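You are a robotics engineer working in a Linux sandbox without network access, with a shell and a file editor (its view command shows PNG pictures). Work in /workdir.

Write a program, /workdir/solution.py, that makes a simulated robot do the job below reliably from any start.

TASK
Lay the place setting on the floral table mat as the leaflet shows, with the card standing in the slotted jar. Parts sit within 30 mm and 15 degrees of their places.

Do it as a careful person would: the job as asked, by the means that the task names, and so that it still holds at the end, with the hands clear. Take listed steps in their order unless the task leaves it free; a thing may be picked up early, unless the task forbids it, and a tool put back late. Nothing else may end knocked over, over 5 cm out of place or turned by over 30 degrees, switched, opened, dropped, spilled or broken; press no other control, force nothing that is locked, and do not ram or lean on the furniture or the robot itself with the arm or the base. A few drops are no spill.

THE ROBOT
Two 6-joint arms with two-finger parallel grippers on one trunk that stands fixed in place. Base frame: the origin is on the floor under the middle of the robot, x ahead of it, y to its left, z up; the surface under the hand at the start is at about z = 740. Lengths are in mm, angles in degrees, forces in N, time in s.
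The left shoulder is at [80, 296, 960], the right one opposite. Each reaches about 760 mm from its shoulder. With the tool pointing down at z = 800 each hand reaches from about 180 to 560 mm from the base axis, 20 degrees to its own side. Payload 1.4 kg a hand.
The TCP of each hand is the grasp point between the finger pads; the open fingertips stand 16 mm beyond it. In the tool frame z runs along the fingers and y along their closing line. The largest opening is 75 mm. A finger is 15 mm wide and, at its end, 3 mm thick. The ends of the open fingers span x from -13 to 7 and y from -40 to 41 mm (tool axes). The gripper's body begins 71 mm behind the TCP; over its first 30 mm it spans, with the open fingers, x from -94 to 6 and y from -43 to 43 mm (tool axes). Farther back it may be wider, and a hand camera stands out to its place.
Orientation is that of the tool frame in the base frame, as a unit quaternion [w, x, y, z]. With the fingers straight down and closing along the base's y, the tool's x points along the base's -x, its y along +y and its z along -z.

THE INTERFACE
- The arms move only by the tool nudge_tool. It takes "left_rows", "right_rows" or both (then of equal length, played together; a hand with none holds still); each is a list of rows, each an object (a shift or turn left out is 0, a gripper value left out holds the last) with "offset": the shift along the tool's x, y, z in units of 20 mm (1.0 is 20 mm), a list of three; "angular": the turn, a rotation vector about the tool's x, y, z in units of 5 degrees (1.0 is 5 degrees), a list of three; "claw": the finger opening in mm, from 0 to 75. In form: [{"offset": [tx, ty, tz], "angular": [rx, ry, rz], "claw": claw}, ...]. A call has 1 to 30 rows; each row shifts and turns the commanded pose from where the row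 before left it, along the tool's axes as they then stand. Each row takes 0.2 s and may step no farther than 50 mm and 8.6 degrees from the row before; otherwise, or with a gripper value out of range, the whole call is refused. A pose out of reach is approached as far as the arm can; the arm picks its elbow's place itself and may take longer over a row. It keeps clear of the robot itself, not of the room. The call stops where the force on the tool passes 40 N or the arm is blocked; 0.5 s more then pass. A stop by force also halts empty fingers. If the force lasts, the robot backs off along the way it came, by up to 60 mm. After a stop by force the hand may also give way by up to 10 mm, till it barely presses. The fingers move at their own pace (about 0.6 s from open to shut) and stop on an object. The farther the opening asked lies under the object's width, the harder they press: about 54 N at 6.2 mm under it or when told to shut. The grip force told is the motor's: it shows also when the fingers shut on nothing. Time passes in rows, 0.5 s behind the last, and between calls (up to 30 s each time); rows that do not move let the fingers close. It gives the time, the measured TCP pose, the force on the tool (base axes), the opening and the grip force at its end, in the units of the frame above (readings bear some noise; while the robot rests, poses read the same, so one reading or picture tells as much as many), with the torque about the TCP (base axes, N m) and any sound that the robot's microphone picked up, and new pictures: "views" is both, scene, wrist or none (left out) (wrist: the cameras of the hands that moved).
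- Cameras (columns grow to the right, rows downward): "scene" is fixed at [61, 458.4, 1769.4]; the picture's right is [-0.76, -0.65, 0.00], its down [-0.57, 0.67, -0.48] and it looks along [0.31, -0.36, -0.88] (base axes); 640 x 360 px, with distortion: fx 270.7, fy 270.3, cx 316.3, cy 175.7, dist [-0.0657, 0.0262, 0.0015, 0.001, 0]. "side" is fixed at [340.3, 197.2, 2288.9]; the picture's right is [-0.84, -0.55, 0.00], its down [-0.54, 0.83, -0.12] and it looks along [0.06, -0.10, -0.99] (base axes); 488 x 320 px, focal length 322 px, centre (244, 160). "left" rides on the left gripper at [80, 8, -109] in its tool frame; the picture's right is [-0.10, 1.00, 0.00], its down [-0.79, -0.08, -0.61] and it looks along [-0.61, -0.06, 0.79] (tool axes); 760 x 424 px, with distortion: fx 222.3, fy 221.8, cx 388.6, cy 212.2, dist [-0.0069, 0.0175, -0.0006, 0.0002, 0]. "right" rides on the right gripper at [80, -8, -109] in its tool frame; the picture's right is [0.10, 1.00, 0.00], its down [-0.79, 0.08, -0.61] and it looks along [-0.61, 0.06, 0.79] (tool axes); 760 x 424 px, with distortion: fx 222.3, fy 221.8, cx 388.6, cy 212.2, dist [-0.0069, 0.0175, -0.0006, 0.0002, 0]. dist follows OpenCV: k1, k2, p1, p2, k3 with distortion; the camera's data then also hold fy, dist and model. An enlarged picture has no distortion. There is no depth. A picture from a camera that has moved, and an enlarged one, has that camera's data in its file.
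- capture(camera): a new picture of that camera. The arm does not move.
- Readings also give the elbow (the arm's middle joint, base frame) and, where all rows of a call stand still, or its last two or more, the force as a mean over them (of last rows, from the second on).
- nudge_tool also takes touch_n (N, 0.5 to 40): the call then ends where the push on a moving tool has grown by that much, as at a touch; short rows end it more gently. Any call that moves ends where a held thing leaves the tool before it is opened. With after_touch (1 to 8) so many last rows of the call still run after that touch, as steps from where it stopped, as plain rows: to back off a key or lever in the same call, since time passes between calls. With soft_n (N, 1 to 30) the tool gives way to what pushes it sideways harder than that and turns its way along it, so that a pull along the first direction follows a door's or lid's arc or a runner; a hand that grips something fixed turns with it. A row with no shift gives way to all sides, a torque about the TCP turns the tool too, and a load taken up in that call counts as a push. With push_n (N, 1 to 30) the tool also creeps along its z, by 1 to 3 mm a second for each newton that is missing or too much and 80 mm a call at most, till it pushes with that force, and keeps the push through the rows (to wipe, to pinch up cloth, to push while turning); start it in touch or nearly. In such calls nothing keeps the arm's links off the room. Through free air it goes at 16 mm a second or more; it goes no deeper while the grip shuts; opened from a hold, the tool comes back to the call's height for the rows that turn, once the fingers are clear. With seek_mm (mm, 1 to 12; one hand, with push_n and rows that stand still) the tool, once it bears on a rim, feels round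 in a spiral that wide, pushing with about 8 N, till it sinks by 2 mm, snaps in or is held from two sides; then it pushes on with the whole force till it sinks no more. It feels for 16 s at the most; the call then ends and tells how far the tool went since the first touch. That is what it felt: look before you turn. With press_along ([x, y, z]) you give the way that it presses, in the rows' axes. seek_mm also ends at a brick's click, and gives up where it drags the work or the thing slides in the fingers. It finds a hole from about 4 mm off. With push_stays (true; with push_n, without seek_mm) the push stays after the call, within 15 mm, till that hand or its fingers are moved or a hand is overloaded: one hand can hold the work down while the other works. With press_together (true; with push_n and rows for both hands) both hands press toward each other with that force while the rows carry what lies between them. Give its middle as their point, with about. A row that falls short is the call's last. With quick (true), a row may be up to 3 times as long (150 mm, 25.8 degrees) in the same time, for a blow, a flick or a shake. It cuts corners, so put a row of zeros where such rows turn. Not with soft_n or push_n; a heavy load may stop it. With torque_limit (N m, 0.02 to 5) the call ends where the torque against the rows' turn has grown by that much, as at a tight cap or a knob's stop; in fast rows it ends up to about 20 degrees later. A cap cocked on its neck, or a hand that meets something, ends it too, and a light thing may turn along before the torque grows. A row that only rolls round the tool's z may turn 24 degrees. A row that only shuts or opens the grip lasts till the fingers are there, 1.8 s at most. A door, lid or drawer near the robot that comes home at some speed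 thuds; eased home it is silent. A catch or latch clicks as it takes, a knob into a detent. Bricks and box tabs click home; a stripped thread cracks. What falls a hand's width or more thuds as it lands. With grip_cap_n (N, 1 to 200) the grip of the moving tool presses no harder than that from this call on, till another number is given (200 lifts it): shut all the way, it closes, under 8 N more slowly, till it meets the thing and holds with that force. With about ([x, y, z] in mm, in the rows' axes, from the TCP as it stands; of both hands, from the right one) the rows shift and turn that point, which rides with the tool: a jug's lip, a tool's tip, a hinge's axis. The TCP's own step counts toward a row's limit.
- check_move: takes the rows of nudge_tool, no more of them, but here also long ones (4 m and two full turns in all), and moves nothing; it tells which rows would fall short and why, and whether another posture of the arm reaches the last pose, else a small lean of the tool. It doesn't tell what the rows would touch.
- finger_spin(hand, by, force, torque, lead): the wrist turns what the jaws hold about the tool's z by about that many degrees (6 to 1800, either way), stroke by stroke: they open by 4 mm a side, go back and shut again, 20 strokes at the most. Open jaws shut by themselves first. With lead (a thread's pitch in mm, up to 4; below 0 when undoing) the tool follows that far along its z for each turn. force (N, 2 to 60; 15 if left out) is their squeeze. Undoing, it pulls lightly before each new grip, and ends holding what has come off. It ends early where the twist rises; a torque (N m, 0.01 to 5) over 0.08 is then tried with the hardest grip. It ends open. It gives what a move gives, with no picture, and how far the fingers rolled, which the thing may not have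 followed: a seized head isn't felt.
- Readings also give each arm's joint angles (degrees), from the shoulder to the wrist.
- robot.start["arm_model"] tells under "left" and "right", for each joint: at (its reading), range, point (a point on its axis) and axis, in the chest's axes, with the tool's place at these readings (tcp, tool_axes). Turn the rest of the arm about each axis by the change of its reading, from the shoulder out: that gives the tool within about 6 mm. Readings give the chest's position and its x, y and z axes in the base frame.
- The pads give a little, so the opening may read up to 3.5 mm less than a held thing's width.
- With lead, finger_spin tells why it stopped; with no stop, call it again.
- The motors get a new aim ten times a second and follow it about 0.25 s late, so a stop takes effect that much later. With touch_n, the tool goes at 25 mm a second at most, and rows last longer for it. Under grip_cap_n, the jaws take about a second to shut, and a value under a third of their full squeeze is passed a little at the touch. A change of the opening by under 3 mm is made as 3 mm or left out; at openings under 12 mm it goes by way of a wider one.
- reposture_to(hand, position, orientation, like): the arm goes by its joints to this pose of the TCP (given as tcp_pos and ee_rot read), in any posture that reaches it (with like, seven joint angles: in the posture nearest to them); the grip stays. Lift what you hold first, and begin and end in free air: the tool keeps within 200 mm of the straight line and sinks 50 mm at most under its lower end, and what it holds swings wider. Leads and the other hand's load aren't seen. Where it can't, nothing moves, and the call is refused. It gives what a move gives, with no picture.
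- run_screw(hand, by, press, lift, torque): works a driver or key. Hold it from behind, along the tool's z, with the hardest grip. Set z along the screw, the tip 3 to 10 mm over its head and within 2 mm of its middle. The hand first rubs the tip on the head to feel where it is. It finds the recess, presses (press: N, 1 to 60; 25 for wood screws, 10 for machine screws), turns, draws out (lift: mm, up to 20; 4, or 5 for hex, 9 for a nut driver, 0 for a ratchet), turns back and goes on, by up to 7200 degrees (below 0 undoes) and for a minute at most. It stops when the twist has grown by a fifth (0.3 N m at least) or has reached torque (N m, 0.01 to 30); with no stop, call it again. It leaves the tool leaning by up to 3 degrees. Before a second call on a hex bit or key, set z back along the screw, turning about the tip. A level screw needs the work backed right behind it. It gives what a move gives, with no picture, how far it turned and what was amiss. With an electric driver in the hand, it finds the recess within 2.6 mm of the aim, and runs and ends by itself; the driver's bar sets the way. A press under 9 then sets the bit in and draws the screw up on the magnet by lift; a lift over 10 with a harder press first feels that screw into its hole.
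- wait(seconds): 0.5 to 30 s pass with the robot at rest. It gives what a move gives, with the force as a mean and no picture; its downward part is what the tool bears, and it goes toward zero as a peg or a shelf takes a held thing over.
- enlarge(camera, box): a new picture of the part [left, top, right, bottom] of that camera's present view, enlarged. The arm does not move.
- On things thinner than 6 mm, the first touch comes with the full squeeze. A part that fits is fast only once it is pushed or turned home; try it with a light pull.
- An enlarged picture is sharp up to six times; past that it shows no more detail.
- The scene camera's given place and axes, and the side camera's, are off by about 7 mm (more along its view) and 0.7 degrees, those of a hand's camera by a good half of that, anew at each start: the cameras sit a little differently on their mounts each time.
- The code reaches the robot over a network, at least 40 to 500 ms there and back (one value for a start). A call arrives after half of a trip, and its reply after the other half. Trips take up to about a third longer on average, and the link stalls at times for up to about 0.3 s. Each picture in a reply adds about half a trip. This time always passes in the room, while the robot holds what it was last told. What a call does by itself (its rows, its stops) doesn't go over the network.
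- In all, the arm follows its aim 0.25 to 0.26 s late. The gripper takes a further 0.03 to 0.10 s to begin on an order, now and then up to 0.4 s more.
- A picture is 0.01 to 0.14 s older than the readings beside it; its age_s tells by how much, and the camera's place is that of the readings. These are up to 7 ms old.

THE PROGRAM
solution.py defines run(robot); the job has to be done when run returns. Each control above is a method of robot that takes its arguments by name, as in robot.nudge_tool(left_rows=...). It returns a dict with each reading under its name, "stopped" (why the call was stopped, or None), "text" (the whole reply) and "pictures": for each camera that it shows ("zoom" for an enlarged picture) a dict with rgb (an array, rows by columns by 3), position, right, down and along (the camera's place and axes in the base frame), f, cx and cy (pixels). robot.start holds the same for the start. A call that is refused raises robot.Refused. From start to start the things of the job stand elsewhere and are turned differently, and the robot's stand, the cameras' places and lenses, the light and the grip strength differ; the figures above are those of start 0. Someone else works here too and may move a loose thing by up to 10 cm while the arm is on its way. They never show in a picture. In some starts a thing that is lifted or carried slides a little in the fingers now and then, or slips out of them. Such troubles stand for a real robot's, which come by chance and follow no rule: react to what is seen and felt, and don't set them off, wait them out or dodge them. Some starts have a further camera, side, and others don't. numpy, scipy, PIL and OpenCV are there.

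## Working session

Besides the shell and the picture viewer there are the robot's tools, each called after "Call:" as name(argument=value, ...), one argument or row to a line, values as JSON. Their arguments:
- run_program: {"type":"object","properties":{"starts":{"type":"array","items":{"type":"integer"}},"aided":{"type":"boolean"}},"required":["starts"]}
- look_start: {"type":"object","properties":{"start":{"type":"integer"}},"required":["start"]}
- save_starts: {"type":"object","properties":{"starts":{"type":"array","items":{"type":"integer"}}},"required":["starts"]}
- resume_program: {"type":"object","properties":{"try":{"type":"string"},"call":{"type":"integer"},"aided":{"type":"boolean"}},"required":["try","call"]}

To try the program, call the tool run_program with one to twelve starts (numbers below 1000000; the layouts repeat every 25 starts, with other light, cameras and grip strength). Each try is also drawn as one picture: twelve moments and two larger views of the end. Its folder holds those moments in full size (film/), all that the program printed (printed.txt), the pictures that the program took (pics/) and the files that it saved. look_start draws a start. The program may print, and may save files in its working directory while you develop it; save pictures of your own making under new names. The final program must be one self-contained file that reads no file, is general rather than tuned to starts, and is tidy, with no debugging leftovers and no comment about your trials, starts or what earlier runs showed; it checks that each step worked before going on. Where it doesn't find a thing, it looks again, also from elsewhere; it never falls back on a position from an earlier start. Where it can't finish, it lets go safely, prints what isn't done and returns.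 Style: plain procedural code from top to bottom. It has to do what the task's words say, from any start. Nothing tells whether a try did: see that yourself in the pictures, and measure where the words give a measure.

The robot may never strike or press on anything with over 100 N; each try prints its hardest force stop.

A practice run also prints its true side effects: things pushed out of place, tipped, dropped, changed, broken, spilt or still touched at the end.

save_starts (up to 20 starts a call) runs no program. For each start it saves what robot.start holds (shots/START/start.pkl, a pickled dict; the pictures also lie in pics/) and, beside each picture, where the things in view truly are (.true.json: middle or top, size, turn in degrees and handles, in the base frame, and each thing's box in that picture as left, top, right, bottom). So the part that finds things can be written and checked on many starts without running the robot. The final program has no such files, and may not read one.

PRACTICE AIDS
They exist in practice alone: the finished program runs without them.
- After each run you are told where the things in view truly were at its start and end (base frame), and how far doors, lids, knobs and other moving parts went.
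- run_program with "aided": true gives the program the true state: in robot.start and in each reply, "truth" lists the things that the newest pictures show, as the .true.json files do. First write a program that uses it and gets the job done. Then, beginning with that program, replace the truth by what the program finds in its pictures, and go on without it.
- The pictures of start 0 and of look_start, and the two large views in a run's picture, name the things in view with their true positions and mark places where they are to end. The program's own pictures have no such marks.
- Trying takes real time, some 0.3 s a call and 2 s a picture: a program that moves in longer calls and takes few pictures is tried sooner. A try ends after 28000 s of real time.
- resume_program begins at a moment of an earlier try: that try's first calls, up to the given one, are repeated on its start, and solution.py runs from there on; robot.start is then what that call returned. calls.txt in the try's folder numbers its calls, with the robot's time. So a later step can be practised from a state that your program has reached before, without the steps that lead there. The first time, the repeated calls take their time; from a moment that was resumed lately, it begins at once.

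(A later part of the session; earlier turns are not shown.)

```bash
cd /workdir; cat src/40_camera.py src/45_look.py
```

```text
# ---------------------------------------------------------------- cameras

def given_pose(picture):
    pose = shift(*picture["position"])
    pose[:3, :3] = Rotation.from_matrix(np.c_[picture["right"], picture["down"], picture["along"]]).as_matrix()
    return pose


def to_pixels(lens, local):
    """Pixel coordinates of points given in the camera's frame."""
    depth = np.maximum(local[..., 2], 1.0)
    x, y = np.clip(local[..., 0] / depth, -3, 3), np.clip(local[..., 1] / depth, -3, 3)
    k1, k2, p1, p2, k3 = lens.get("dist", np.zeros(5))
    r2 = x * x + y * y
    gain = 1 + r2 * (k1 + r2 * (k2 + r2 * k3))
    u = x * gain + 2 * p1 * x * y + p2 * (r2 + 2 * x * x)
    v = y * gain + 2 * p2 * x * y + p1 * (r2 + 2 * y * y)
    return np.stack([lens["cx"] + lens["f"] * u, lens["cy"] + lens.get("fy", lens["f"]) * v], -1)


def project(view, points):
    return to_pixels(view.lens, (points - view.pose[:3, 3]) @ view.pose[:3, :3])


def free_mask(hand, lens, opening):
    """Which pixels the hand's own fingers and body leave free."""
    mask = np.ones(lens["rgb"].shape[:2], np.uint8)
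    mount = inv(from_vector(S.error[hand][12:18]) @ S.mount[hand])
    fingers = [finger_points(opening, side) for side in (-1, 1)]
    parts = [finger[finger[:, 0] > -45] for finger in fingers] + [finger[finger[:, 2] < -35] for finger in fingers]
    for part in parts + [grid((-94, 8), (-46, 46), (-62, -87)), grid((-73, -15), (-29, 29), (-87, -125))]:
        padded = (part[:, None] + grid(*[(-1.5, 1.5)] * 3)).reshape(-1, 3)
        cv2.fillConvexPoly(mask, cv2.convexHull(to_pixels(lens, apply(mount, padded)).astype(np.int32)), 0)
    return mask


def in_mask(mask, pixels):
    u, v = np.rint(pixels[..., 0]).astype(int), np.rint(pixels[..., 1]).astype(int)
    inside = (u > 1) & (v > 1) & (u < mask.shape[1] - 2) & (v < mask.shape[0] - 2)
    return inside & (mask[np.where(inside, v, 0), np.where(inside, u, 0)] > 0)


def take_view(hand, points=None):
    """A picture from the hand's camera, enlarged round the points if there are any."""
    if points is None:
        lens = S.robot.capture(camera=hand)["pictures"][hand]
    else:
        size = np.array(S.lens[hand]["rgb"].shape[1::-1])
        pixels = np.clip(to_pixels(S.lens[hand], apply(inv(true_camera(hand, read_joints(hand))), points)), 0, size)
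        half = size * np.clip((np.ptp(pixels, axis=0) / size).max(), 1 / 6, 1) / 2
        centre = np.clip((pixels.min(0) + pixels.max(0)) / 2, half, size - half)
        box = np.r_[centre - half, centre + half].round().astype(int).tolist()
        lens = S.robot.enlarge(camera=hand, box=box)["pictures"]["zoom"]
    joints = solve_joints(inv(foot(hand)) @ given_pose(lens) @ inv(S.mount[hand]))
    return SimpleNamespace(hand=hand, lens=lens, rgb=lens["rgb"].astype(np.float32), joints=joints,
                           pose=true_camera(hand, joints), free=free_mask(hand, lens, opening_now(hand)))


def sample(image, pixels):
    """Values of an image at pixel coordinates of shape (rows, columns, 2)."""
    return cv2.remap(image, pixels.astype(np.float32), None, cv2.INTER_LINEAR, borderMode=cv2.BORDER_REPLICATE)


def posture_library(hand):
    """A spread of postures from which to pick the ones to look from."""
    random = np.random.default_rng(0)
    joints = random.uniform([-85, -25, 30, 0, -60, -112], [85, 75, 135, 0, 60, 112], (60000, 6))
    joints[:, 3] = random.uniform(105, 195, len(joints)) - joints[:, 1] - joints[:, 2]
    joints = joints[joint_margin(joints) > 0]
    tool = (foot(hand) @ chain(joints)[-1])[:, :3, 3]
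    return joints[(tool[:, 2] > TABLE + 70) & (tool[:, 0] > 170) & (tool[:, 1] * SIDE[hand] > -200)]


def in_sight(hand, cameras, points):
    """For each camera pose, which of the points are in its picture and not behind the hand."""
    pixels = to_pixels(S.lens[hand], apply(inv(cameras), points))
    mask = cv2.erode(free_mask(hand, S.lens[hand], opening_now(hand)), np.ones((15, 15)), borderValue=0)
    mask[:, :70] = mask[:, -70:] = 0
    return in_mask(mask, pixels)


def go_to_cheapest(hand, cost):
    """Travel to the cheapest posture of the library that is clear and can be reached."""
    for batch in np.split(np.argsort(cost)[:1500], 5):
        postures = S.library[hand][batch[np.isfinite(cost[batch])]]
        for joints in postures[clearance(hand, postures, opening_now(hand), S.things) > 20][:3]:
            if travel(hand, joints):
                return True
    return False


# ---------------------------------------------------------------- calibration on the mat

def mat_border(half):
    """Points along a rectangle in the mat's frame, and their outward normals."""
    points, normals = [], []
    for axis in (0, 1):
        for sign in (-1, 1):
            for t in np.linspace(-0.94, 0.94, 24):
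                points.append(np.r_[np.roll([sign, t], axis) * half, 0])
                normals.append(np.r_[np.roll([sign, 0], axis), 0])
    return np.array(points), np.array(normals, float)


def paleness(view):
    """High on white and blue, low on wood and on dark things."""
    return np.log(view.rgb[..., 2] + 30)


def locate_mat(view):
    """Coarse search for the mat together with the wrist's offsets, by the mat's pale edge."""
    step = 5.0
    xs, ys = np.arange(60, 760, step), np.arange(-520, 520, step)
    floor = grid(xs, ys, [MAT_TOP]).reshape(len(xs), len(ys), 3)
    kernel = np.zeros(2 * (MAT_HALF / step).astype(int) + 9, np.float32)
    kernel[:], kernel[4:-4, 4:-4], kernel[8:-8, 8:-8] = -1, 1, 0
    pale = cv2.GaussianBlur(paleness(view), (0, 0), 1.5)
    level = np.percentile(pale[view.free > 0], 90) - 0.35
    best = -np.inf
    for offsets in grid(*[(-6, -3, 0, 3, 6)] * 3):
        error = S.error[view.hand] + np.r_[0, 0, 0, offsets, np.zeros(16)]
        view.pose = true_camera(view.hand, view.joints, error)
        pixels = project(view, floor)
        top = np.clip(sample(pale, pixels) - level, -0.15, 0.15) * in_mask(view.free, pixels)
        score = cv2.filter2D(top.astype(np.float32), -1, kernel, borderType=cv2.BORDER_CONSTANT)
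        if score.max() > best:
            best, found = score.max(), (error, floor.reshape(-1, 3)[score.argmax()])
    return found


def find_mat_line(view, mat, window):
    """Rays through the mat's blue border line, and the border points and normals that they belong to."""
    points, normals = mat_border(MAT_LINE)
    steps = np.arange(-window - 15, window + 15.1, 0.25)
    pixels = project(view, apply(mat, points[:, None] + normals[:, None] * steps[:, None]))
    red, pale = sample(np.log(view.rgb[..., 0] + 30), pixels), sample(paleness(view), pixels)
    line = np.minimum(red[:, 40:-80], red[:, 80:-40]) - red[:, 60:-60]
    line = np.minimum(line, 0.5) * (pale[:, 36:-84] - pale[:, 120:] > 0.15) * in_mask(view.free, pixels[:, 120:])
    line *= in_mask(view.free, pixels[:, 36:-84])
    near = np.abs(np.arange(line.shape[1]) - line.argmax(1)[:, None]) <= 14
    weight = np.clip(line - line.max(1, keepdims=True) / 2, 0, None) * near
    found = np.flatnonzero(line.max(1) > 0.06)
    offsets = (weight[found] @ steps[60:-60]) / weight[found].sum(1)
    rays = apply(inv(view.pose) @ mat, points[found] + normals[found] * offsets[:, None])
    return rays / norm(rays, axis=1, keepdims=True), points[found], normals[found]


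def line_misses(camera, mat, rays, points, normals):
    """By how much each ray passes the border line, in mm at a standard range."""
    local = inv(mat) @ camera
    planes = np.cross(points - local[:3, 3], normals[:, [1, 0, 2]] * (1, -1, 0))
    return 300 * ((rays @ local[:3, :3].T) * planes).sum(1) / norm(planes, axis=1)


def fit_arms(views, softness):
    """Fit the errors of the arms that took the views, and the mat's pose, to the border line."""
    hands = sorted({view.hand for view in views})

    def residuals(x):
        mat = standing(x[0], x[1], MAT_TOP, x[2])
        parts = [x[2:3] / 3]
        for hand, error in zip(hands, np.split(x[3:], len(hands))):
            own = [view for view in views if view.hand == hand]
            cameras = true_camera(hand, np.array([view.joints for view in own]), error)
            miss = np.concatenate([line_misses(camera, mat, *view.line) for view, camera in zip(own, cameras)])
            parts += [(error - ERROR_MEAN) / ERROR_SPREAD, 0.4 * miss / (1 + (miss / softness) ** 2) ** 0.35]
        return np.concatenate(parts)

    mat = S.things["mat"]
    start = np.concatenate([mat[:2, 3], [yaw_of(mat)]] + [S.error[hand] for hand in hands])
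    x = least_squares(residuals, start, x_scale=np.r_[10, 10, 1, np.tile(ERROR_SPREAD, len(hands))], max_nfev=6).x
    S.error.update(zip(hands, np.split(x[3:], len(hands))))
    S.things["mat"] = standing(x[0], x[1], MAT_TOP, x[2])
    for view in views:
        view.pose = true_camera(view.hand, view.joints)


def add_calibration_view(view, views):
    """Refit with one more view. False, with nothing changed, if the border line was not found in it."""
    before = dict(S.error), S.things["mat"]
    if not views:
        S.error[view.hand], centre = locate_mat(view)
        S.things["mat"] = shift(*centre)
    view.pose = true_camera(view.hand, view.joints)
    for window, softness in ((22, 6), (6, 2)):
        view.line = find_mat_line(view, S.things["mat"], window)
        fit_arms(views + [view], softness)
    if (np.abs(line_misses(view.pose, S.things["mat"], *view.line)) < 2.5).sum() < 35:
        S.error, S.things["mat"] = before
        return False
    views.append(view)
    return True


def calibrate(hand):
    """Look at the mat from postures that differ as much as they can, and fit the arm's errors. Returns the views."""
    used, views = [], []
    postures = S.library[hand]
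    while len(views) < 8:
        if len(used) >= 14:
            raise Unfinished(f"the {hand} camera does not find the mat")
        if len(views) < 3:
            cameras = true_camera(hand, postures)
            border = apply(S.things["mat"], mat_border(MAT_HALF * (1.05 if views else 1.25))[0][::4])
            share = in_sight(hand, cameras, border).mean(-1)
            steepness = (cameras[:, 2, 3] - MAT_TOP) / norm(cameras[:, :3, 3] - S.things["mat"][:3, 3], axis=1)
        novelty = np.min([norm((postures - old) * [1.5, 1, 1, 1.2, 1.2, 0.6], axis=1) for old in used] or [0], axis=0)
        cost = -250 * np.minimum(share, 0.8 if views else 1) - 100 * np.minimum(steepness, 0.85 if views else 1)
        cost -= np.minimum(novelty, 30 + 25 * len(views))
        if not go_to_cheapest(hand, cost):
            raise Unfinished(f"the {hand} arm cannot get a view of the mat")
        used.append(S.aim[hand])
        add_calibration_view(take_view(hand), views)
    return views


# ---------------------------------------------------------------- looking

def sight(hand, cameras, points):
    """How well each camera pose shows each point: from 0 where it does not to 1 from steep above and close by."""
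    rays = cameras[:, None, :3, 3] - points
    distance = norm(rays, axis=-1)
    steepness = np.clip(rays[..., 2] / distance / 0.85, 0, 1)
    return in_sight(hand, cameras, points) * steepness ** 2 * np.minimum(300 / distance, 1) * np.minimum(distance / 190, 1)


def hidden(eyes, points, names):
    """Which points the named things hide from each eye."""
    rays = eyes[..., None, :] - points
    rays /= norm(rays, axis=-1, keepdims=True)
    steps = np.r_[6:70:7, 70:330:20]
    return room_distance(points[:, None] + rays[..., None, :] * steps[:, None], names).min(-1) < 2


def sweep(hand, points, count):
    """Wide views from high up that between them show the points well."""
    cameras = true_camera(hand, S.library[hand])
    lowest = np.minimum(cameras[:, 2, 3] - 30, true_tool(hand, S.library[hand])[:, 2, 3])
    high = np.flatnonzero(lowest > TABLE + 135)
    chosen = S.random.choice(high, len(high) // 3, replace=False)
    quality = sight(hand, cameras[chosen], points) ** 2
    need, views = np.ones(len(points)), []
    for _ in range(count):
        cost = np.full(len(cameras), np.inf)
        cost[chosen] = -quality @ need
        for view in views:
            cost[chosen] *= np.minimum(norm(cameras[chosen, :3, 3] - view.pose[:3, 3], axis=1) / 120, 1)
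        if go_to_cheapest(hand, cost):
            views.append(take_view(hand))
            need *= 1 - 0.8 * sight(hand, views[-1].pose[None], points)[0] ** 2
    return views


def outline(name, pose, margin):
    """The corners of the box round a thing, widened by the margin."""
    low, high = bounds(name)
    return apply(pose, grid(*zip(low - (margin, margin, 0), high + (margin, margin, 0))))


def look_at(hand, name, earlier):
    """An enlarged view of a thing, from another side than the earlier views; None if the arm finds no place for it."""
    postures = S.library[hand]
    cameras = true_camera(hand, postures)
    points = apply(S.things[name], surface_points(name))
    points = points[::1 + len(points) // 16]
    centre = points.mean(0)
    cost = 150 * (1 - sight(hand, cameras, points).mean(-1)) + norm(postures - S.aim[hand], axis=1) / 15
    cost += S.random.uniform(0, 6, len(cost))
    rays = cameras[:, :3, 3] - centre
    if name == "card":
        cost += 200 * np.maximum(0.6 - np.abs(rays @ S.things[name][:3, 0]) / norm(rays, axis=1), 0)
    for view in earlier:
        old = view.pose[:3, 3] - centre
        cost += 2 * np.maximum(32 - np.degrees(np.arccos(np.clip(rays @ old / norm(rays, axis=1) / norm(old), -1, 1))), 0)
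    best = np.argsort(cost)[:300]
    blocked = hidden(cameras[best, :3, 3], points, screens(name)).mean(-1)
    cost[best] += 100 * blocked - 100
    return take_view(hand, outline(name, S.things[name], 25)) if go_to_cheapest(hand, cost) else None


def table_points(hand):
    """Points over the half of the table that is on this hand's side."""
    return apply(S.things["table"], grid(np.arange(-170, 451, 77), SIDE[hand] * np.arange(100, 601, 83), [20]))
```

```bash
cd /workdir; cat src/50_see.py src/55_find.py
```

```text
# ---------------------------------------------------------------- finding things in pictures

KINDS = ("yellow", "gold", "blue", "green", "pale", "edge", "dark")
# The headings, and the heights above the table, at which a thing is searched for.
TURNS = {"mat": range(-15, 16, 3), "leaflet": range(-15, 16, 3), "rest": range(-90, 90, 6), "jar": range(-90, 90, 15),
         "card": range(-90, 90, 8), "fork": range(0, 360, 5), "spoon": range(0, 360, 5)}
HEIGHTS = {"big plate": (30, 3), "small plate": (30, 5), "fork": (2, 16), "spoon": (2, 16), "card": (7,)}


def ramp(value, low, high):
    return np.clip((value - low) / (high - low), 0, 1)


def tints(rgb):
    """Red against green and green against blue."""
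    return -np.diff(np.log(rgb + 8), axis=-1)


def learn_wood(views):
    """The tint of the bare table in these views, against which all colours are judged."""
    points = apply(S.things["table"], grid(np.arange(-200, 460, 15), np.arange(-600, 601, 15), [0]))
    seen = []
    for view in views:
        pixels = project(view, points)
        seen.append(tints(sample(view.rgb, pixels[None])[0, in_mask(view.free, pixels)]))
    seen = np.vstack(seen)
    return np.median(seen[seen.sum(1) > np.percentile(seen.sum(1), 80) - 0.2], axis=0)


def kind_maps(view):
    """For each pixel, how much it is of each of the KINDS, from 0 to 1."""
    if not hasattr(view, "maps"):
        per_mm = view.lens["f"] / max(1.15 * (view.pose[2, 3] - TABLE - 15), 100)
        blur = max(0.6 * per_mm, 0.7)
        rgb = cv2.GaussianBlur(view.rgb, (0, 0), blur)
        red, warm = np.moveaxis(tints(rgb) - S.wood[view.hand], -1, 0)
        yellow = np.minimum(warm - 1.3 * red, 1.5 * warm)
        blue, green = ramp(-warm, 0.48, 0.6), ramp(np.minimum(-red - 0.1, warm - 1.3 * red - 0.1), 0.1, 0.22)
        level = np.log(rgb + 20)
        slope = np.sqrt(sum(cv2.Sobel(level, -1, *axis) ** 2 for axis in ((1, 0), (0, 1))).max(-1)) / 8 * blur
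        size = 2 * int(4 * per_mm + 1) + 1
        valley = cv2.morphologyEx(level[..., 0], cv2.MORPH_BLACKHAT, np.ones((size, size)))
        pale = ramp(-red - warm, 0.15, 0.4) * (1 - blue) * (1 - green)
        view.maps = np.stack([ramp(yellow, 0.06, 0.16), ramp(yellow, 0.26, 0.4), blue, green, pale,
                              slope ** 2 / (slope ** 2 + 0.035 ** 2), ramp(valley, 0.15, 0.7)], -1).astype(np.float32)
    return view.maps


def rings(*radii_and_heights):
    return np.vstack([ring(radius, height, 24) @ turn(2, 7 * radius)[:3, :3] for radius, height in radii_and_heights])


def pattern(*zones):
    """Points of a thing with the kind of pixel that is expected there (weight over 0) or not expected (under 0)."""
    points = np.vstack([points for _, _, points in zones])
    kinds = np.concatenate([[KINDS.index(kind)] * len(points) for kind, _, points in zones])
    weights = np.concatenate([[weight / len(points)] * len(points) for _, weight, points in zones])
    return SimpleNamespace(points=points, kinds=kinds, weights=weights / weights[weights > 0].sum())


def cutlery_pattern(head_x, head_half_width):
    x, y = np.random.default_rng(0).uniform((-104, -27), (104, 27), (1500, 2)).T
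    half = np.interp(x, (-101, -100, 9, 12, *head_x), (-9, 6.5, 6.5, 2.5, *head_half_width))
    points, beyond, head = np.c_[x, y, np.full(len(x), 6.5)], np.abs(y) - half, x > 30
    return pattern(("yellow", 1, points[(beyond < 0) & ~head]), ("yellow", -1, points[(beyond > 0) & (beyond < 7) & ~head]),
                   ("yellow", 0.6, points[(beyond < 0) & (beyond > -6) & head]), ("gold", 0.2, points[(beyond < 0) & head]),
                   ("yellow", -0.8, points[(beyond > 0) & (beyond < 7) & head]))


def card_frame(*margins):
    """Points at these distances outside the card's outline, in its plane."""
    sides = grid([0], np.outer((-1, 1), 40 + np.array(margins)).ravel(), np.arange(15, 55, 4))
    return np.vstack([sides, grid([0], np.arange(-38, 39, 4), 55 + np.array(margins))])


PATTERNS = {
    "mat": pattern(("pale", 1, np.vstack([mat_border(MAT_HALF - inset)[0][::2] for inset in (3, 16)])),
                   ("pale", -1, np.vstack([mat_border(MAT_HALF + outset)[0][::2] for outset in (3, 10)]))),
    "leaflet": pattern(
        ("pale", 1, grid([0], np.arange(-200, 201, 20), (4, 10, 30)) @ turn(1, -LEAFLET_LEAN)[:3, :3]),
        ("pale", 1, grid([0], (-206, -198, 198, 206), np.arange(10, 200, 20)) @ turn(1, -LEAFLET_LEAN)[:3, :3]),
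        ("pale", -1, grid((-4, -10, -18), np.arange(-200, 201, 20), [0])),
        ("pale", -1, grid([0], (-222, -214, 214, 222), np.arange(0, 100, 10)) @ turn(1, -LEAFLET_LEAN)[:3, :3])),
    "big plate": pattern(("blue", 1, rings((108, 11), (110, 12), (113, 13), (126, 17), (128, 18), (129, 18.5))),
                         ("blue", -1, rings((95, 6), (103, 9), (105, 10), (132, 20), (134, 20), (140, 20)))),
    "small plate": pattern(("pale", 1, rings((90, 14), (98, 18), (102, 19), (103, 20))),
                           ("pale", -1, rings((106, 20), (108, 20), (112, 20))),
                           ("edge", 1, rings((80, 10), (90, 14), (96, 17), (101, 19), (103, 20), (104, 20))),
                           ("edge", -0.7, rings((108, 20), (110, 20), (114, 20)))),
    "bowl": pattern(("pale", 1, rings((30, 67), (55, 67), (62, 67), (64, 67))), ("pale", -0.7, rings((68, 67), (70, 67), (75, 67))),
                    ("edge", 1, rings((65.5, 67), (66, 67), (66.5, 67))), ("edge", -1.3, rings((45, 67), (56, 67), (60, 67), (62, 67)))),
    "glass": pattern(("green", 1, rings((15, 100), (26, 100), (29, 100), (10, 60), (20, 20))),
                     ("green", -1, rings((32, 100), (34, 100), (39, 100))),
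                     ("edge", 0.5, rings((30, 100), (31, 100))), ("edge", -0.5, rings((24, 100), (36, 100)))),
    "rest": pattern(("blue", 1, grid(np.arange(-47, 48, 15.6), (-82, -70, 70, 82), [18])),
                    ("blue", 1, grid((-47, -38, 0, 38, 47), np.arange(-60, 61, 20), [8])),
                    ("blue", -1, grid(np.arange(-45, 46, 15), (-96, -89, 89, 96), [12])),
                    ("blue", -1, grid((-61, -54, 54, 61), np.arange(-75, 76, 25), [8]))),
    "jar": pattern(("pale", 1, rings((8, 43), (14, 43), (19, 33))), ("pale", -0.6, rings((28, 28), (33, 28))),
                   ("edge", 1, rings((15.3, 43), (18, 38), (21, 31))), ("edge", -0.7, rings((31, 28), (35, 28))),
                   ("edge", -0.7, grid((-10, -8, -6, 6, 8, 10), (-6, -3, 0, 3, 6), [43])),
                   ("dark", 1, grid((-0.6, 0, 0.6), np.arange(-14, 15, 2), [41]))),
    "card": pattern(("pale", 1, card_frame(-1.5, -4, -9, -18)), ("pale", -0.7, card_frame(1.5, 4, 9)),
                    ("pale", -0.6, grid(np.arange(-16, 17, 8), (-47, 47), [13])), ("blue", -1, card_frame(2, 7)),
                    ("edge", 0.6, card_frame(0, -5)), ("edge", -0.6, card_frame(6, 10))),
    "slotted card": pattern(("dark", 1, card_frame(-4)), ("edge", 0.6, card_frame(-4)),
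                            ("edge", 0.6, grid([0], np.arange(-20, 21, 4), (34, 37, 40))),
                            ("edge", -1.2, grid([0], np.arange(-30, 31, 5), (19, 22, 25))),
                            ("edge", -0.6, grid([0], (-30, -27, 27, 30), np.arange(28, 44, 4)))),
    "spoon": cutlery_pattern((32, 35, 41, 51, 64, 77, 87, 93, 96, 97), (2.5, 8.5, 14, 18.3, 20, 18.3, 14, 8.5, 0, -9)),
    "fork": cutlery_pattern((29, 38, 50, 73, 96, 97), (2.5, 8, 13, 11.5, 10, -9)),
}


def trust(name, view, points, faces):
    """How much a view tells about points of a thing: nothing where they are hidden, more where they show large
    and from above. The card tells little when it is not seen from one of the directions that it may face."""
    distance = norm(view.pose[:3, 3] - points, axis=-1)
    rays = (view.pose[:3, 3] - points) / distance[:, None]
    seen = in_mask(view.free, project(view, points))
    seen[seen] = ~hidden(view.pose[:3, 3], points[seen], screens(name))
    facing = 0.2 + np.minimum(8 * ((rays @ faces) ** 2).mean(-1), 3) if name == "card" else 1
    return seen * facing * np.minimum(view.lens["f"] / distance, 2) * np.clip(rays[:, 2], 0, 0.85) ** 3


def kinds_at(view, points, kinds):
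    maps = kind_maps(view)
    u, v = np.moveaxis(np.rint(project(view, points)).astype(int), -1, 0)
    return maps[np.clip(v, 0, len(maps) - 1), np.clip(u, 0, maps.shape[1] - 1), kinds]


def screens(name):
    """The things that may hide a thing."""
    return all_but(name, "rest", "walls", "unseen", *CUTLERY, *SUPPORTS, *STANDS.get(name, ()))


def fit(name, pose, views, reach, rounds=12, in_depth=False):
    """The pose near the given one at which a thing's pattern fits the views best, its score and the share seen."""
    slotted = name == "card" and pose[2, 3] > TABLE + 20
    shape, in_depth = PATTERNS["slotted card" if slotted else name], in_depth or slotted
    shares = np.array([trust(name, view, apply(pose, shape.points), pose[:3, :1]) for view in views])
    shares /= np.maximum(shares.sum(0), 0.1)
    used = [(view, share * shape.weights) for view, share in zip(views, shares) if share.mean() > 0.03]
    seen = (np.abs(shape.weights) @ sum(shares)) / np.abs(shape.weights).sum()
    spread = reach * np.array([1, 1, 1.7 * in_depth, (name in TURNS) * 60 / bounds(name)[1][:2].max(), 1.3 * in_depth])
    middle, scatter = np.zeros(5), np.eye(5)
    random = np.random.default_rng(0)
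    for _ in range(rounds):
        tried = np.vstack([middle, random.multivariate_normal(middle, scatter, 120)])
        x, y, z, yaw, pitch = (tried * spread).T
        poses = shift(x, y, z) @ pose @ turn(2, yaw) @ turn(1, pitch)
        scores = sum((kinds_at(view, apply(poses, shape.points), shape.kinds) @ weights for view, weights in used), np.zeros(121))
        best = tried[np.argsort(0.004 * (tried ** 2).sum(1) - scores)[:20]]
        middle, scatter = best.mean(0), 0.35 * scatter + 0.65 * np.cov(best.T)
    return SimpleNamespace(pose=poses[0], score=scores[0] / max(seen, 0.6), seen=seen)


def guesses(name, views, centre, reach, heights):
    """The most promising poses of a thing on the table within reach of a centre."""
    step = 4.0
    shape = PATTERNS[name]
    low, high = (apply(S.things["table"], [bounds("table")[side]])[0, :2] for side in (0, 1))
    xs, ys = (np.arange(max(c - reach, a + 20), min(c + reach, b - 20), step) for c, a, b in zip(centre, low, high))
    pad = int(norm(shape.points[:, :2], axis=1).max() / step) + 2
    wide = [axis[0] + step * np.arange(-pad, len(axis) + pad) for axis in (xs, ys)]
    coarse = grid(wide[0][::4], wide[1][::4], [TABLE + heights[0] + shape.points[:, 2].mean()])
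    shares = [trust(name, view, coarse, np.eye(3)[:, :2]).reshape(len(wide[0][::4]), -1) for view in views]
    total = np.maximum(sum(shares), 0.1)
    used = [(view, np.kron(share / total, np.ones((4, 4)))[:len(wide[0]), :len(wide[1])])
            for view, share in zip(views, shares) if share.any()]
    blind = 0.5 * (1 - sum((share for _, share in used), np.zeros((len(wide[0]), len(wide[1]))))).astype(np.float32)
    layers, found = {}, []
    kept = np.random.default_rng(0).choice(len(shape.points), 150, p=np.abs(shape.weights) / np.abs(shape.weights).sum())
    for height in heights:
        for yaw in TURNS.get(name, [0]):
            score = np.zeros((len(xs), len(ys)), np.float32)
            for (x, y, z), kind, weight in zip(apply(turn(2, yaw), shape.points[kept]), shape.kinds[kept], shape.weights[kept]):
                z = TABLE + 6 * round((height + z) / 6)
                if z not in layers:
                    points = grid(*wide, [z]).reshape(len(wide[0]), -1, 3)
                    layers[z] = np.zeros((len(KINDS),) + points.shape[:2], np.float32)
                    for view, share in used:
                        layers[z][:, share > 0] += kinds_at(view, points[share > 0], slice(None)).T * share[share > 0]
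                i, j = pad + round(x / step), pad + round(y / step)
                window = np.s_[i:i + len(xs), j:j + len(ys)]
                score += layers[z][kind][window] if weight > 0 else -layers[z][kind][window] - blind[window]
            for i, j in np.argwhere((score == cv2.dilate(score, np.ones((11, 11)))) & (score > max(0.7 * score.max(), 0))):
                found.append((score[i, j], xs[i], ys[j], TABLE + height, yaw))
    best = []
    for _, x, y, z, yaw in sorted(found, reverse=True):
        if len(best) < 5 and all(np.hypot(x - a, y - b) > 25 or abs(wrap(yaw - c)) > 25 for a, b, _, c in best):
            best.append((x, y, z, yaw))
    return [standing(*spot) for spot in best]


def put_on_support(name, pose):
    """The pose with the height of what the thing stands on there."""
    height = ground(pose[:3, 3]) if name != "mat" else MAT_TOP
    for stand, rise in STANDS.get(name, {}).items():
        if stand in S.things and apart(pose, S.things[stand]) < bounds(stand)[1][0]:
            height = max(height, S.things[stand][2, 3] + rise)
    return standing(*pose[:2, 3], height, yaw_of(pose))


def lowered(pose):
    """A piece of cutlery as low as its measured pose allows, so that the fingers rather reach too deep than too short."""
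    end, head = apply(pose, [(-95, 0, 0), (65, 0, 0)])
    for point in (end, head):
        point[2] = max(point[2] - 4, ground(point)) if point[2] > ground(point) + 7 else ground(point)
    pitch = np.degrees(np.arcsin(np.clip((end[2] - head[2]) / 160, -0.6, 0.6)))
    return standing(*pose[:2, 3], end[2] + (head[2] - end[2]) * 95 / 160, yaw_of(pose)) @ turn(1, pitch)


def search(name, views, centre, reach):
    """The fits of a thing within reach of a centre, the best first."""
    poses = guesses(name, views, centre, reach, HEIGHTS.get(name, (4,)))
    poses = [pose if name in CUTLERY or name == "card" or pose[2, 3] > TABLE + 20 else put_on_support(name, pose) for pose in poses]
    if name in S.things and norm(S.things[name][:2, 3] - centre) < reach:
        poses.append(S.things[name])
    fits = sorted((fit(name, pose, views, 4, 6, name in CUTLERY) for pose in poses), key=lambda found: -found.score)
    distinct = [found for i, found in enumerate(fits) if all(apart(found.pose, other.pose) > 20 for other in fits[:i])]
    return [fit(name, found.pose, views, 2, 10, name in CUTLERY) for found in distinct[:2] if found.score > 0.15]


# ---------------------------------------------------------------- keeping track of things

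LIKELY, SURE, PLAIN = 0.3, 0.42, 0.56


def hand_for(pose):
    """The hand that looks at a place."""
    return S.working if S.working and abs(pose[1, 3]) < 130 else HANDS[int(pose[1, 3] < 0)]


def believe(name, pose):
    """Note where a thing is, and with it the stand that it must be on."""
    S.things[name] = lowered(pose) if name in CUTLERY else pose
    if name in PLATES and pose[2, 3] > TABLE + 20:
        S.things[name.replace("plate", "riser")] = shift(0, 0, -30) @ pose
    if name == "card" and pose[2, 3] < TABLE + 20:
        S.things["block"] = shift(0, 0, -7) @ pose


def confirm(name):
    """Look closely at a thing where it is believed to be, and put the belief right. False if it is not there."""
    for _ in range(2):
        believed, views, fits = S.things[name], [], []
        for _ in range(4):
            view = look_at(hand_for(believed), name, views)
            views += [view] if view else []
            fits = search(name, views, believed[:2, 3], 50) if len(views) >= 2 else []
            if len(views) >= 2 and (not fits or fits[0].seen > 0.7 and not LIKELY < fits[0].score < SURE):
                break
        if not fits or fits[0].score < SURE:
            return False
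        believe(name, fits[0].pose)
        if apart(believed, fits[0].pose) < 25:
            break
    return True


def pick_out(name, views, centre, reach, closely):
    """Search the views for a thing and note where it is. False if it is not in them."""
    before = dict(S.things)
    S.things.pop(name, None)
    for found in search(name, views, centre, reach):
        believe(name, found.pose)
        if found.score > PLAIN and not closely or found.score > LIKELY and confirm(name):
            return True
    S.things = before
    return False


def find_anywhere(name, views, closely):
    """Search the whole table for a thing, with new views from elsewhere for as long as it does not show."""
    centre, reach = (S.things["mat"][:2, 3] + (270, 0), 160) if name == "leaflet" else (S.things["table"][:2, 3], 900)
    for _ in range(3):
        if views and pick_out(name, views, centre, reach, closely):
            return
        views = [view for hand in HANDS for view in sweep(hand, table_points(hand), 4)]
    raise Unfinished(f"the {name} is not to be found")


def locate(name):
    """Make sure where a thing is now: where it was, near there, or anywhere."""
    if not confirm(name):
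        believed = S.things[name]
        views = sweep(hand_for(believed), believed[:3, 3] + grid(*[np.arange(-180, 181, 60)] * 2, [0]), 3)
        if not pick_out(name, views, believed[:2, 3], 200, True):
            find_anywhere(name, [], True)


def glance(name, pose, reach, hands=HANDS):
    """Fit a thing near a pose in new pictures of those cameras that see it from where they are; None if none does."""
    points = apply(pose, PATTERNS[name].points[::5])
    views = [take_view(hand, outline(name, pose, 25)) for hand in hands
             if sight(hand, true_camera(hand, read_joints(hand))[None], points).mean() > 0.06]
    found = fit(name, pose, views, reach) if views else None
    return found if found and found.seen > 0.3 else None


def mat_views():
    """Wide views of the mat; if they show it moved, the belief is put right."""
    mat = S.things["mat"]
    points = apply(mat, grid(np.arange(-170, 171, 68), np.arange(-225, 226, 75), [0]))
    views = sweep(S.working or "left", points, 3)
    for found in search("mat", views, mat[:2, 3], 130)[:1]:
        if found.score > SURE and norm(apply(found.pose @ inv(mat), points) - points, axis=1).max() > 9:
            S.things["mat"] = found.pose
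    return views


def check_mat():
    found = glance("mat", S.things["mat"], 4, [S.working or "left"])
    if found and (found.score < SURE or apart(found.pose, S.things["mat"]) > 8):
        mat_views()


def survey():
    """Find everything on the table."""
    views = []
    for hand in HANDS[::-1]:
        views += sweep(hand, table_points(hand), 5)
        S.wood[hand] = learn_wood([view for view in views if view.hand == hand])
    for name in ("leaflet", *PLATES, "bowl", "glass", "rest", "jar", "card"):
        find_anywhere(name, views, False)
    del S.things["unseen"]
    for name in CUTLERY:
        find_anywhere(name, views, True)
```

```bash
cd /workdir; cat src/60_plan.py src/70_handle.py
```

```text
# ---------------------------------------------------------------- choosing grasps and moves

# For each part: its width where it is held, the opening to come and go with, and the openings that tell it is held.
WIDTHS = {"big plate": 4, "small plate": 4, "bowl": 4, "fork": 13, "spoon": 13, "glass": 62, "jar": 46, "card": 1}
OPENINGS = {"big plate": 24, "small plate": 24, "bowl": 26, "fork": 30, "spoon": 30, "glass": 75, "jar": 70, "card": 26}
HELD_WIDTHS = {"big plate": (1.5, 10), "small plate": (1.5, 10), "bowl": (1.5, 11), "fork": (7, 17), "spoon": (7, 17),
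               "glass": (52, 67), "jar": (36, 52), "card": (-1, 4)}
PLATE_TIP = {"big plate": 2.5, "small plate": 4.0}
LIFT, PRESS = 25.0, 8.0


def grasps(name):
    """Tool poses in a part's frame as the fingers come to it and as they then hold it, and a cost for each."""
    around, sides, zero = np.arange(0, 360, 10), (0, 180), [0]
    # Columns: azimuth, grip point (x, y, z), lean, tilt about the closing line, flip, twist and lean forced on the part.
    if name in PLATES:
        inner, edge = np.array(PROFILES[name][0][-2:])
        radius, height = edge + 10 * (inner - edge) / norm(inner - edge)
        lean = -np.degrees(np.arctan2(*(edge - inner)))
        skews = zero if S.things[name][2, 3] > TABLE + 20 else (0, 5)
        rows = grid(around, zero, [radius], [height], [lean], np.arange(-40, 41, 10), sides, zero, skews)
    elif name == "bowl":
        rows = grid(around, zero, [62], [58], [-17], np.arange(-45, 46, 15), sides, zero, zero)
    elif name in ("glass", "jar"):
        rows = grid(around, zero, zero, [78] if name == "glass" else (25, 32), zero, np.arange(-70, 71, 10), zero, zero, zero)
    elif name in CUTLERY:
        rows = grid(sides, (-82, -58, -34, -10), zero, [6.5], (-24, -18, -9, 0, 9, 18, 24), np.arange(-52.5, 53, 10.5), zero,
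                    (-30, -15, 0, 15, 30), zero)
        rows[:, 1] *= np.cos(np.radians(rows[:, 0]))
    else:
        rows = grid((-90, 90), (-28, -14, 0, 14, 28), zero, [52], zero, np.arange(-60, 61, 15), zero, (-15, 0, 15),
                    np.arange(-40, 41, 10))
    azimuth, x, y, z, lean, tilt, flip, twist, skew = rows.T
    point = turn(2, azimuth) @ shift(x, y, z)
    fingers = turn(0, lean) @ turn(1, 180 + tilt) @ turn(2, flip)
    cost = np.abs(tilt) / (3 if name in PLATES else 8) + np.hypot(twist, skew) + 25 * (np.hypot(twist, skew) > 0)
    if name in CUTLERY:
        lowest = apply(point @ fingers, fingertips(WIDTHS[name]))[..., 2].min(-1)
        fingers = fingers @ shift(0, 0, (0.5 - lowest) / fingers[:, 2, 2])
        cost += lean ** 2 / 30 + np.abs(np.abs(x) - 10) / 8
    elif name == "jar":
        cost += z - 25
    elif name == "card":
        cost += np.abs(x) / 5
    return SimpleNamespace(come=point @ turn(2, twist) @ turn(0, skew) @ fingers, hold=point @ fingers, cost=cost)


def backed(name, tools):
    """Tool poses from which the fingers come to a part: straight back, or up the slope of a plate's rim."""
    if name not in PLATES:
        return tools @ shift(0, 0, -45)
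    x, z = tools[..., 2, 0], tools[..., 2, 2]
    return tools @ shift(37 * x / np.hypot(x, z), 0, 37 * z / np.hypot(x, z))


def opening_for(name, pose):
    """The opening with which to come to a part at this pose or leave it; small where a plate's rim is low."""
    return 13 if name in PLATES and pose[2, 3] < TABLE + 20 else OPENINGS[name]


def overhang(name):
    """How far a part has to be drawn out from under the robot's platform before it can be lifted."""
    points = apply(S.things[name], surface_points(name))
    under = np.abs(points[:, 1]) < bounds("trunk")[1][1] + 15
    return np.max(PLATFORM_FRONT + 12 - points[under, 0], initial=0)


def stance_cost(hand, name, tools, draw_out=0):
    """How awkward it is to take or leave a part with the tool at these poses; infinite where it cannot be done."""
    cost = np.full(tools.shape[:-2], np.inf)
    error = S.error[hand]
    near = joint_margin(solve_joints(inv(foot(hand, error)) @ tools) - error[:6]) > 0
    tools = tools[near]
    joints = joints_for(hand, np.stack([tools, backed(name, tools), shift(draw_out, 0, LIFT) @ tools], 1))
    margin = joint_margin(joints).min(-1)
    room = np.full(len(joints), -1.0)
    width, opening = WIDTHS[name], OPENINGS[name]
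    beneath = [other for other in (*SUPPORTS, *STANDS.get(name, ())) if other in S.things]
    for batch in np.array_split(np.flatnonzero(margin > 0), 1 + len(joints) // 1000):
        batch = batch[clearance(hand, joints[batch, 0], width, beneath) > -2.5]
        room[batch] = clearance(hand, joints[batch], opening, all_but(name, *beneath)).min(-1)
    cost[near] = np.where(room > 1, np.maximum(14 - margin, 0) + 1.5 * np.maximum(16 - room, 0), np.inf)
    return cost


def take_costs(name, options):
    """For each hand and each of these grasps, how awkward it is to take the part where it is."""
    return options.cost + [stance_cost(hand, name, S.things[name] @ options.come, overhang(name)) for hand in HANDS]


def set_down_tools(name, places, holds):
    """Tool poses for setting a part down. A plate is tipped on its far edge to keep the hand off what is below."""
    tools = places[:, None] @ holds
    if name in PLATES:
        foot_radius = PROFILES[name][0][1][0]
        azimuth = np.degrees(np.arctan2(holds[:, 1, 3], holds[:, 0, 3]))
        edge = turn(2, azimuth) @ shift(-foot_radius, 0, 0)
        tools = places[:, None] @ (edge @ turn(1, -PLATE_TIP[name]) @ inv(edge) @ holds)
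    return tools


def place_of(name):
    return S.things["mat"] @ shift(*PLACES[name])


def final_poses(name):
    """The poses in which to lay a part, and a cost for each."""
    place = place_of(name)
    if name == "card":
        jar = S.things["jar"]
        return (jar @ standing(0, 0, STANDS["card"]["jar"], 180 * (abs(yaw_of(jar)) > 90)))[None], np.zeros(1)
    if name == "small plate":
        place = shift(*np.clip((S.things["big plate"] - place)[:2, 3], -10, 10), 0) @ place
    yaws = np.array((-4, 0, 4) if name in CUTLERY else (0, 180) if name == "jar" else range(0, 360, 10))
    offsets = np.vstack([np.zeros(3), ring(5 if name == "small plate" else 12, 0, 4)])
    poses = place @ shift(*offsets.T)[:, None] @ turn(2, yaws)
    cost = norm(offsets, axis=1)[:, None] + np.abs(yaws) * (name in CUTLERY)
    return poses.reshape(-1, 4, 4), cost.ravel()


def in_the_way(name, pose, names, gap):
    """Which of the named things lie within the gap of the part's outline at this pose, seen from above."""
    outline = cv2.convexHull(apply(pose, surface_points(name))[:, :2].astype(np.float32))
    return [other for other in names
            if max(cv2.pointPolygonTest(outline, tuple(point), True)
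                   for point in apply(S.things[other], surface_points(other))[:, :2]) > -gap]


def spare_poses(name):
    """Free poses on the mat or the table where a part can wait, clear of the places that are still to be filled."""
    mat = S.things["mat"]
    spots = grid(np.arange(-170, 331, 50), np.arange(-450, 451, 50), np.arange(0, 360, 30))
    poses = mat @ standing(spots[:, 0], spots[:, 1], 0, spots[:, 2])
    points = apply(poses, surface_points(name))
    on_mat = (np.abs(apply(inv(mat), points)[..., :2]) - MAT_HALF).max(-1)
    poses[on_mat.min(-1) > 0, 2, 3] = TABLE
    free = (on_mat.max(-1) < -5) | (on_mat.min(-1) > 8)
    free &= (np.abs(apply(inv(S.things["table"]), points)[..., :2] - (130, 0)) < (320, 590)).all((-1, -2))
    free &= room_distance(points, all_but(name, *SUPPORTS)).min(-1) > 18
    free &= norm(points - apply(S.things[name], surface_points(name)), axis=-1).max(-1) > 45
    for other in list(PLACES)[:list(PLACES).index(name) + 1]:
        local = apply(inv(place_of(other)), points)
        free &= distance_to(other, local).min(-1) > (25 if other != name else -FAR)
    return poses[free]


def can_carry(move):
    """Whether there is a way from the lifted part to over its goal; the way is noted in the move."""
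    pose = S.things.pop(move.name)
    S.load = SimpleNamespace(hand=move.hand, name=move.name, pose=inv(move.hold))
    move.lifted = shift(move.draw_out, 0, 0) @ move.take @ inv(move.hold) @ shift(0, 0, LIFT) @ move.hold
    ends = joints_for(move.hand, np.array([move.lifted, shift(0, 0, LIFT) @ move.leave]))
    move.way = find_way(move.hand, *ends, WIDTHS[move.name])
    S.load, S.things[move.name] = None, pose
    return move.way is not None


def plan_move(name, goals, goal_cost, steps=3):
    """The first move of the cheapest chain of moves that takes a part to one of the goals, or None."""
    options = grasps(name)
    takes = S.things[name] @ options.come
    draw_out = overhang(name)
    take_cost = dict(zip(HANDS, take_costs(name, options)))
    straight = np.isclose(options.come, options.hold).all((-1, -2))
    best = None
    for step in range(steps * np.isfinite(list(take_cost.values())).any()):
        candidates = []
        for hand in HANDS:
            usable = np.flatnonzero(np.isfinite(take_cost[hand]))
            leaves = set_down_tools(name, goals, options.hold[usable])
            cost = take_cost[hand][usable] + goal_cost[:, None] + stance_cost(hand, name, leaves)
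            goal, grasp = np.nonzero(np.isfinite(cost))
            swing = joints_for(hand, leaves[goal, grasp]) - joints_for(hand, takes[usable[grasp]])
            for total, j, i in zip(cost[goal, grasp] + norm(swing, axis=1) / 25, goal, grasp):
                candidates.append(SimpleNamespace(name=name, hand=hand, cost=total, goal=goals[j], leave=leaves[j, i],
                                                  take=takes[usable[i]], come=options.come[usable[i]],
                                                  hold=options.hold[usable[i]], last=step == 0, draw_out=draw_out))
        candidates.sort(key=lambda move: move.cost)
        for move in candidates[:6] + candidates[6:150:6]:
            if (best is None or move.cost < best.cost) and can_carry(move):
                best = move
        if step == steps - 1 or (best is not None and best.cost < 35 * (step + 1)):
            break
        spares, holds = spare_poses(name), options.hold[straight]
        onward = np.full(len(spares), np.inf)
        for hand in HANDS:
            rest = (goal_cost[:, None] + stance_cost(hand, name, goals[:, None] @ holds)).min(0) + options.cost[straight]
            usable = np.argsort(rest)[:min(60, np.isfinite(rest).sum())]
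            there = stance_cost(hand, name, spares[:, None] @ holds[usable]) + rest[usable]
            onward = np.minimum(onward, there.min(1, initial=np.inf))
        kept = np.argsort(onward)[:min(250, np.isfinite(onward).sum())]
        goals, goal_cost = spares[kept], onward[kept] + 20
        if not len(kept):
            break
    return best


# ---------------------------------------------------------------- taking and setting down

def holding(move):
    low, high = HELD_WIDTHS[move.name]
    return low < opening_now(move.hand) < high


def come_to(move):
    """Bring the open hand to just before the part and correct its aim. False if the part is not where it was."""
    hand, name = move.hand, move.name
    if not travel(hand, joints_for(hand, backed(name, move.take)), opening_for(name, S.things[name])):
        return False
    settle(hand)
    found = glance(name, S.things[name], 4)
    if found is None:
        return True
    if found.score < LIKELY or apart(found.pose, S.things[name]) > 15:
        first_doubt = name not in S.doubted or apart(S.doubted[name], S.things[name]) > 10
        S.doubted[name] = S.things[name]
        return not first_doubt
    if name not in PLATES:
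        move.take = found.pose @ move.come
        glide(hand, backed(name, move.take), trim=S.trim[hand])
    return True


def take(move):
    """Close the fingers on the part. False, with the hand open and drawn back, if they do not hold it."""
    hand, name = move.hand, move.name
    reached = glide(hand, move.take, 8, trim=S.trim[hand]) and norm(aim_miss(hand)[:3]) < 12
    if reached and name in CUTLERY:
        beneath = apply(S.things[name], [move.hold[:3, 3] * (1, 0, 0)])[0]
        press = np.clip(PRESS - (beneath[2] - ground(beneath)), 0, PRESS)
        glide(hand, shift(0, 0, -press) @ move.take, 2, trim=S.trim[hand], opening=20)
    if reached:
        set_fingers(hand, 0)
    if not (reached and holding(move)):
        draw_back(hand, name, move.take)
        return False
    del S.things[name]
    S.load = SimpleNamespace(hand=hand, name=name, pose=inv(move.hold))
    return True


def draw_back(hand, name, tool):
    set_fingers(hand, opening_for(name, S.things[name]))
    glide(hand, backed(name, tool), 7, trim=S.trim[hand])


def let_go(hand):
    """Open the hand where it is and draw it back; the part is believed to be on what lies below."""
    name = S.load.name
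    S.things[name] = put_on_support(name, tool_now(hand) @ S.load.pose)
    S.load = None
    if MASS[name] > 0.1:
        stay(hand, 3, S.trim[hand])
    draw_back(hand, name, true_tool(hand, S.aim[hand]))


def carry(move):
    """Take up the held part's weight, lift it and bring it over its goal. False if that does not work."""
    hand = move.hand
    corners = [true_tool(hand, S.aim[hand]), move.lifted]
    if move.draw_out:
        corners[1:1] = shift([0, move.draw_out], 0, 3) @ move.take
    lift = np.concatenate([corners[:1]] * 3 + [between(a, b, 7) for a, b in zip(corners, corners[1:])])
    if follow(hand, np.vstack([joints_for(hand, lift), move.way])) and norm(aim_miss(hand)[:3]) < 20:
        return holding(move)
    for _ in range(3):
        if not holding(move):
            return False
        if travel(hand, move.way[-1]):
            return holding(move)
        follow(hand, paced(joint_line(S.aim[hand], raised(hand, S.aim[hand], 15))))
    return False


def set_down(move):
    """Lower the held part to its goal. False if something holds it up."""
    settle(move.hand, 3)
    glide(move.hand, move.leave, 4, trim=S.trim[move.hand])
    return (tool_now(move.hand) - move.leave)[2, 3] < 18


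def slot_card(move):
    """Find the jar's slot from beside it and lower the card in, trying to either side until it sinks."""
    hand = move.hand
    glide(hand, shift(0, 0, LIFT) @ move.leave @ shift(0, -25 * SIDE[hand], 0))
    found = glance("jar", S.things["jar"], 3, [hand])
    if found and found.score > LIKELY:
        S.things["jar"] = found.pose
    else:
        locate("jar")
        travel(hand, joints_for(hand, shift(0, 0, LIFT) @ final_poses("card")[0][0] @ move.hold))
    for sideways in (0, 2, -2, 4, -4, 1, -1, 6, -6):
        seated = final_poses("card")[0][0] @ shift(sideways, 0, 0) @ move.hold
        glide(hand, shift(0, 0, 20) @ seated, 6, trim=S.trim[hand])
        for _ in range(5):
            if abs(aim_miss(hand)[1]) < 0.8 and norm(aim_miss(hand)[:3]) < 3:
                break
            settle(hand, 0, 1)
        glide(hand, shift(0, 0, -3) @ seated, 2, trim=S.trim[hand])
        if (tool_now(hand) - seated)[2, 3] < 6:
            return True
        glide(hand, shift(0, 0, 20) @ seated, 6, trim=S.trim[hand])
    return False


def put_back(move):
    """Return the held part to where it was taken."""
    if travel(move.hand, joints_for(move.hand, move.lifted)):
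        glide(move.hand, shift(move.draw_out, 0, 3) @ move.take, 4)
        glide(move.hand, move.take, 4)


def carry_out(move):
    """Make one move. The hand ends empty, and the part is believed to be where the hand left or lost it."""
    if not come_to(move) or not take(move):
        return
    arrived = False
    try:
        arrived = carry(move) and (slot_card if move.name == "card" else set_down)(move)
    finally:
        if not arrived and holding(move):
            put_back(move)
        let_go(move.hand)
```

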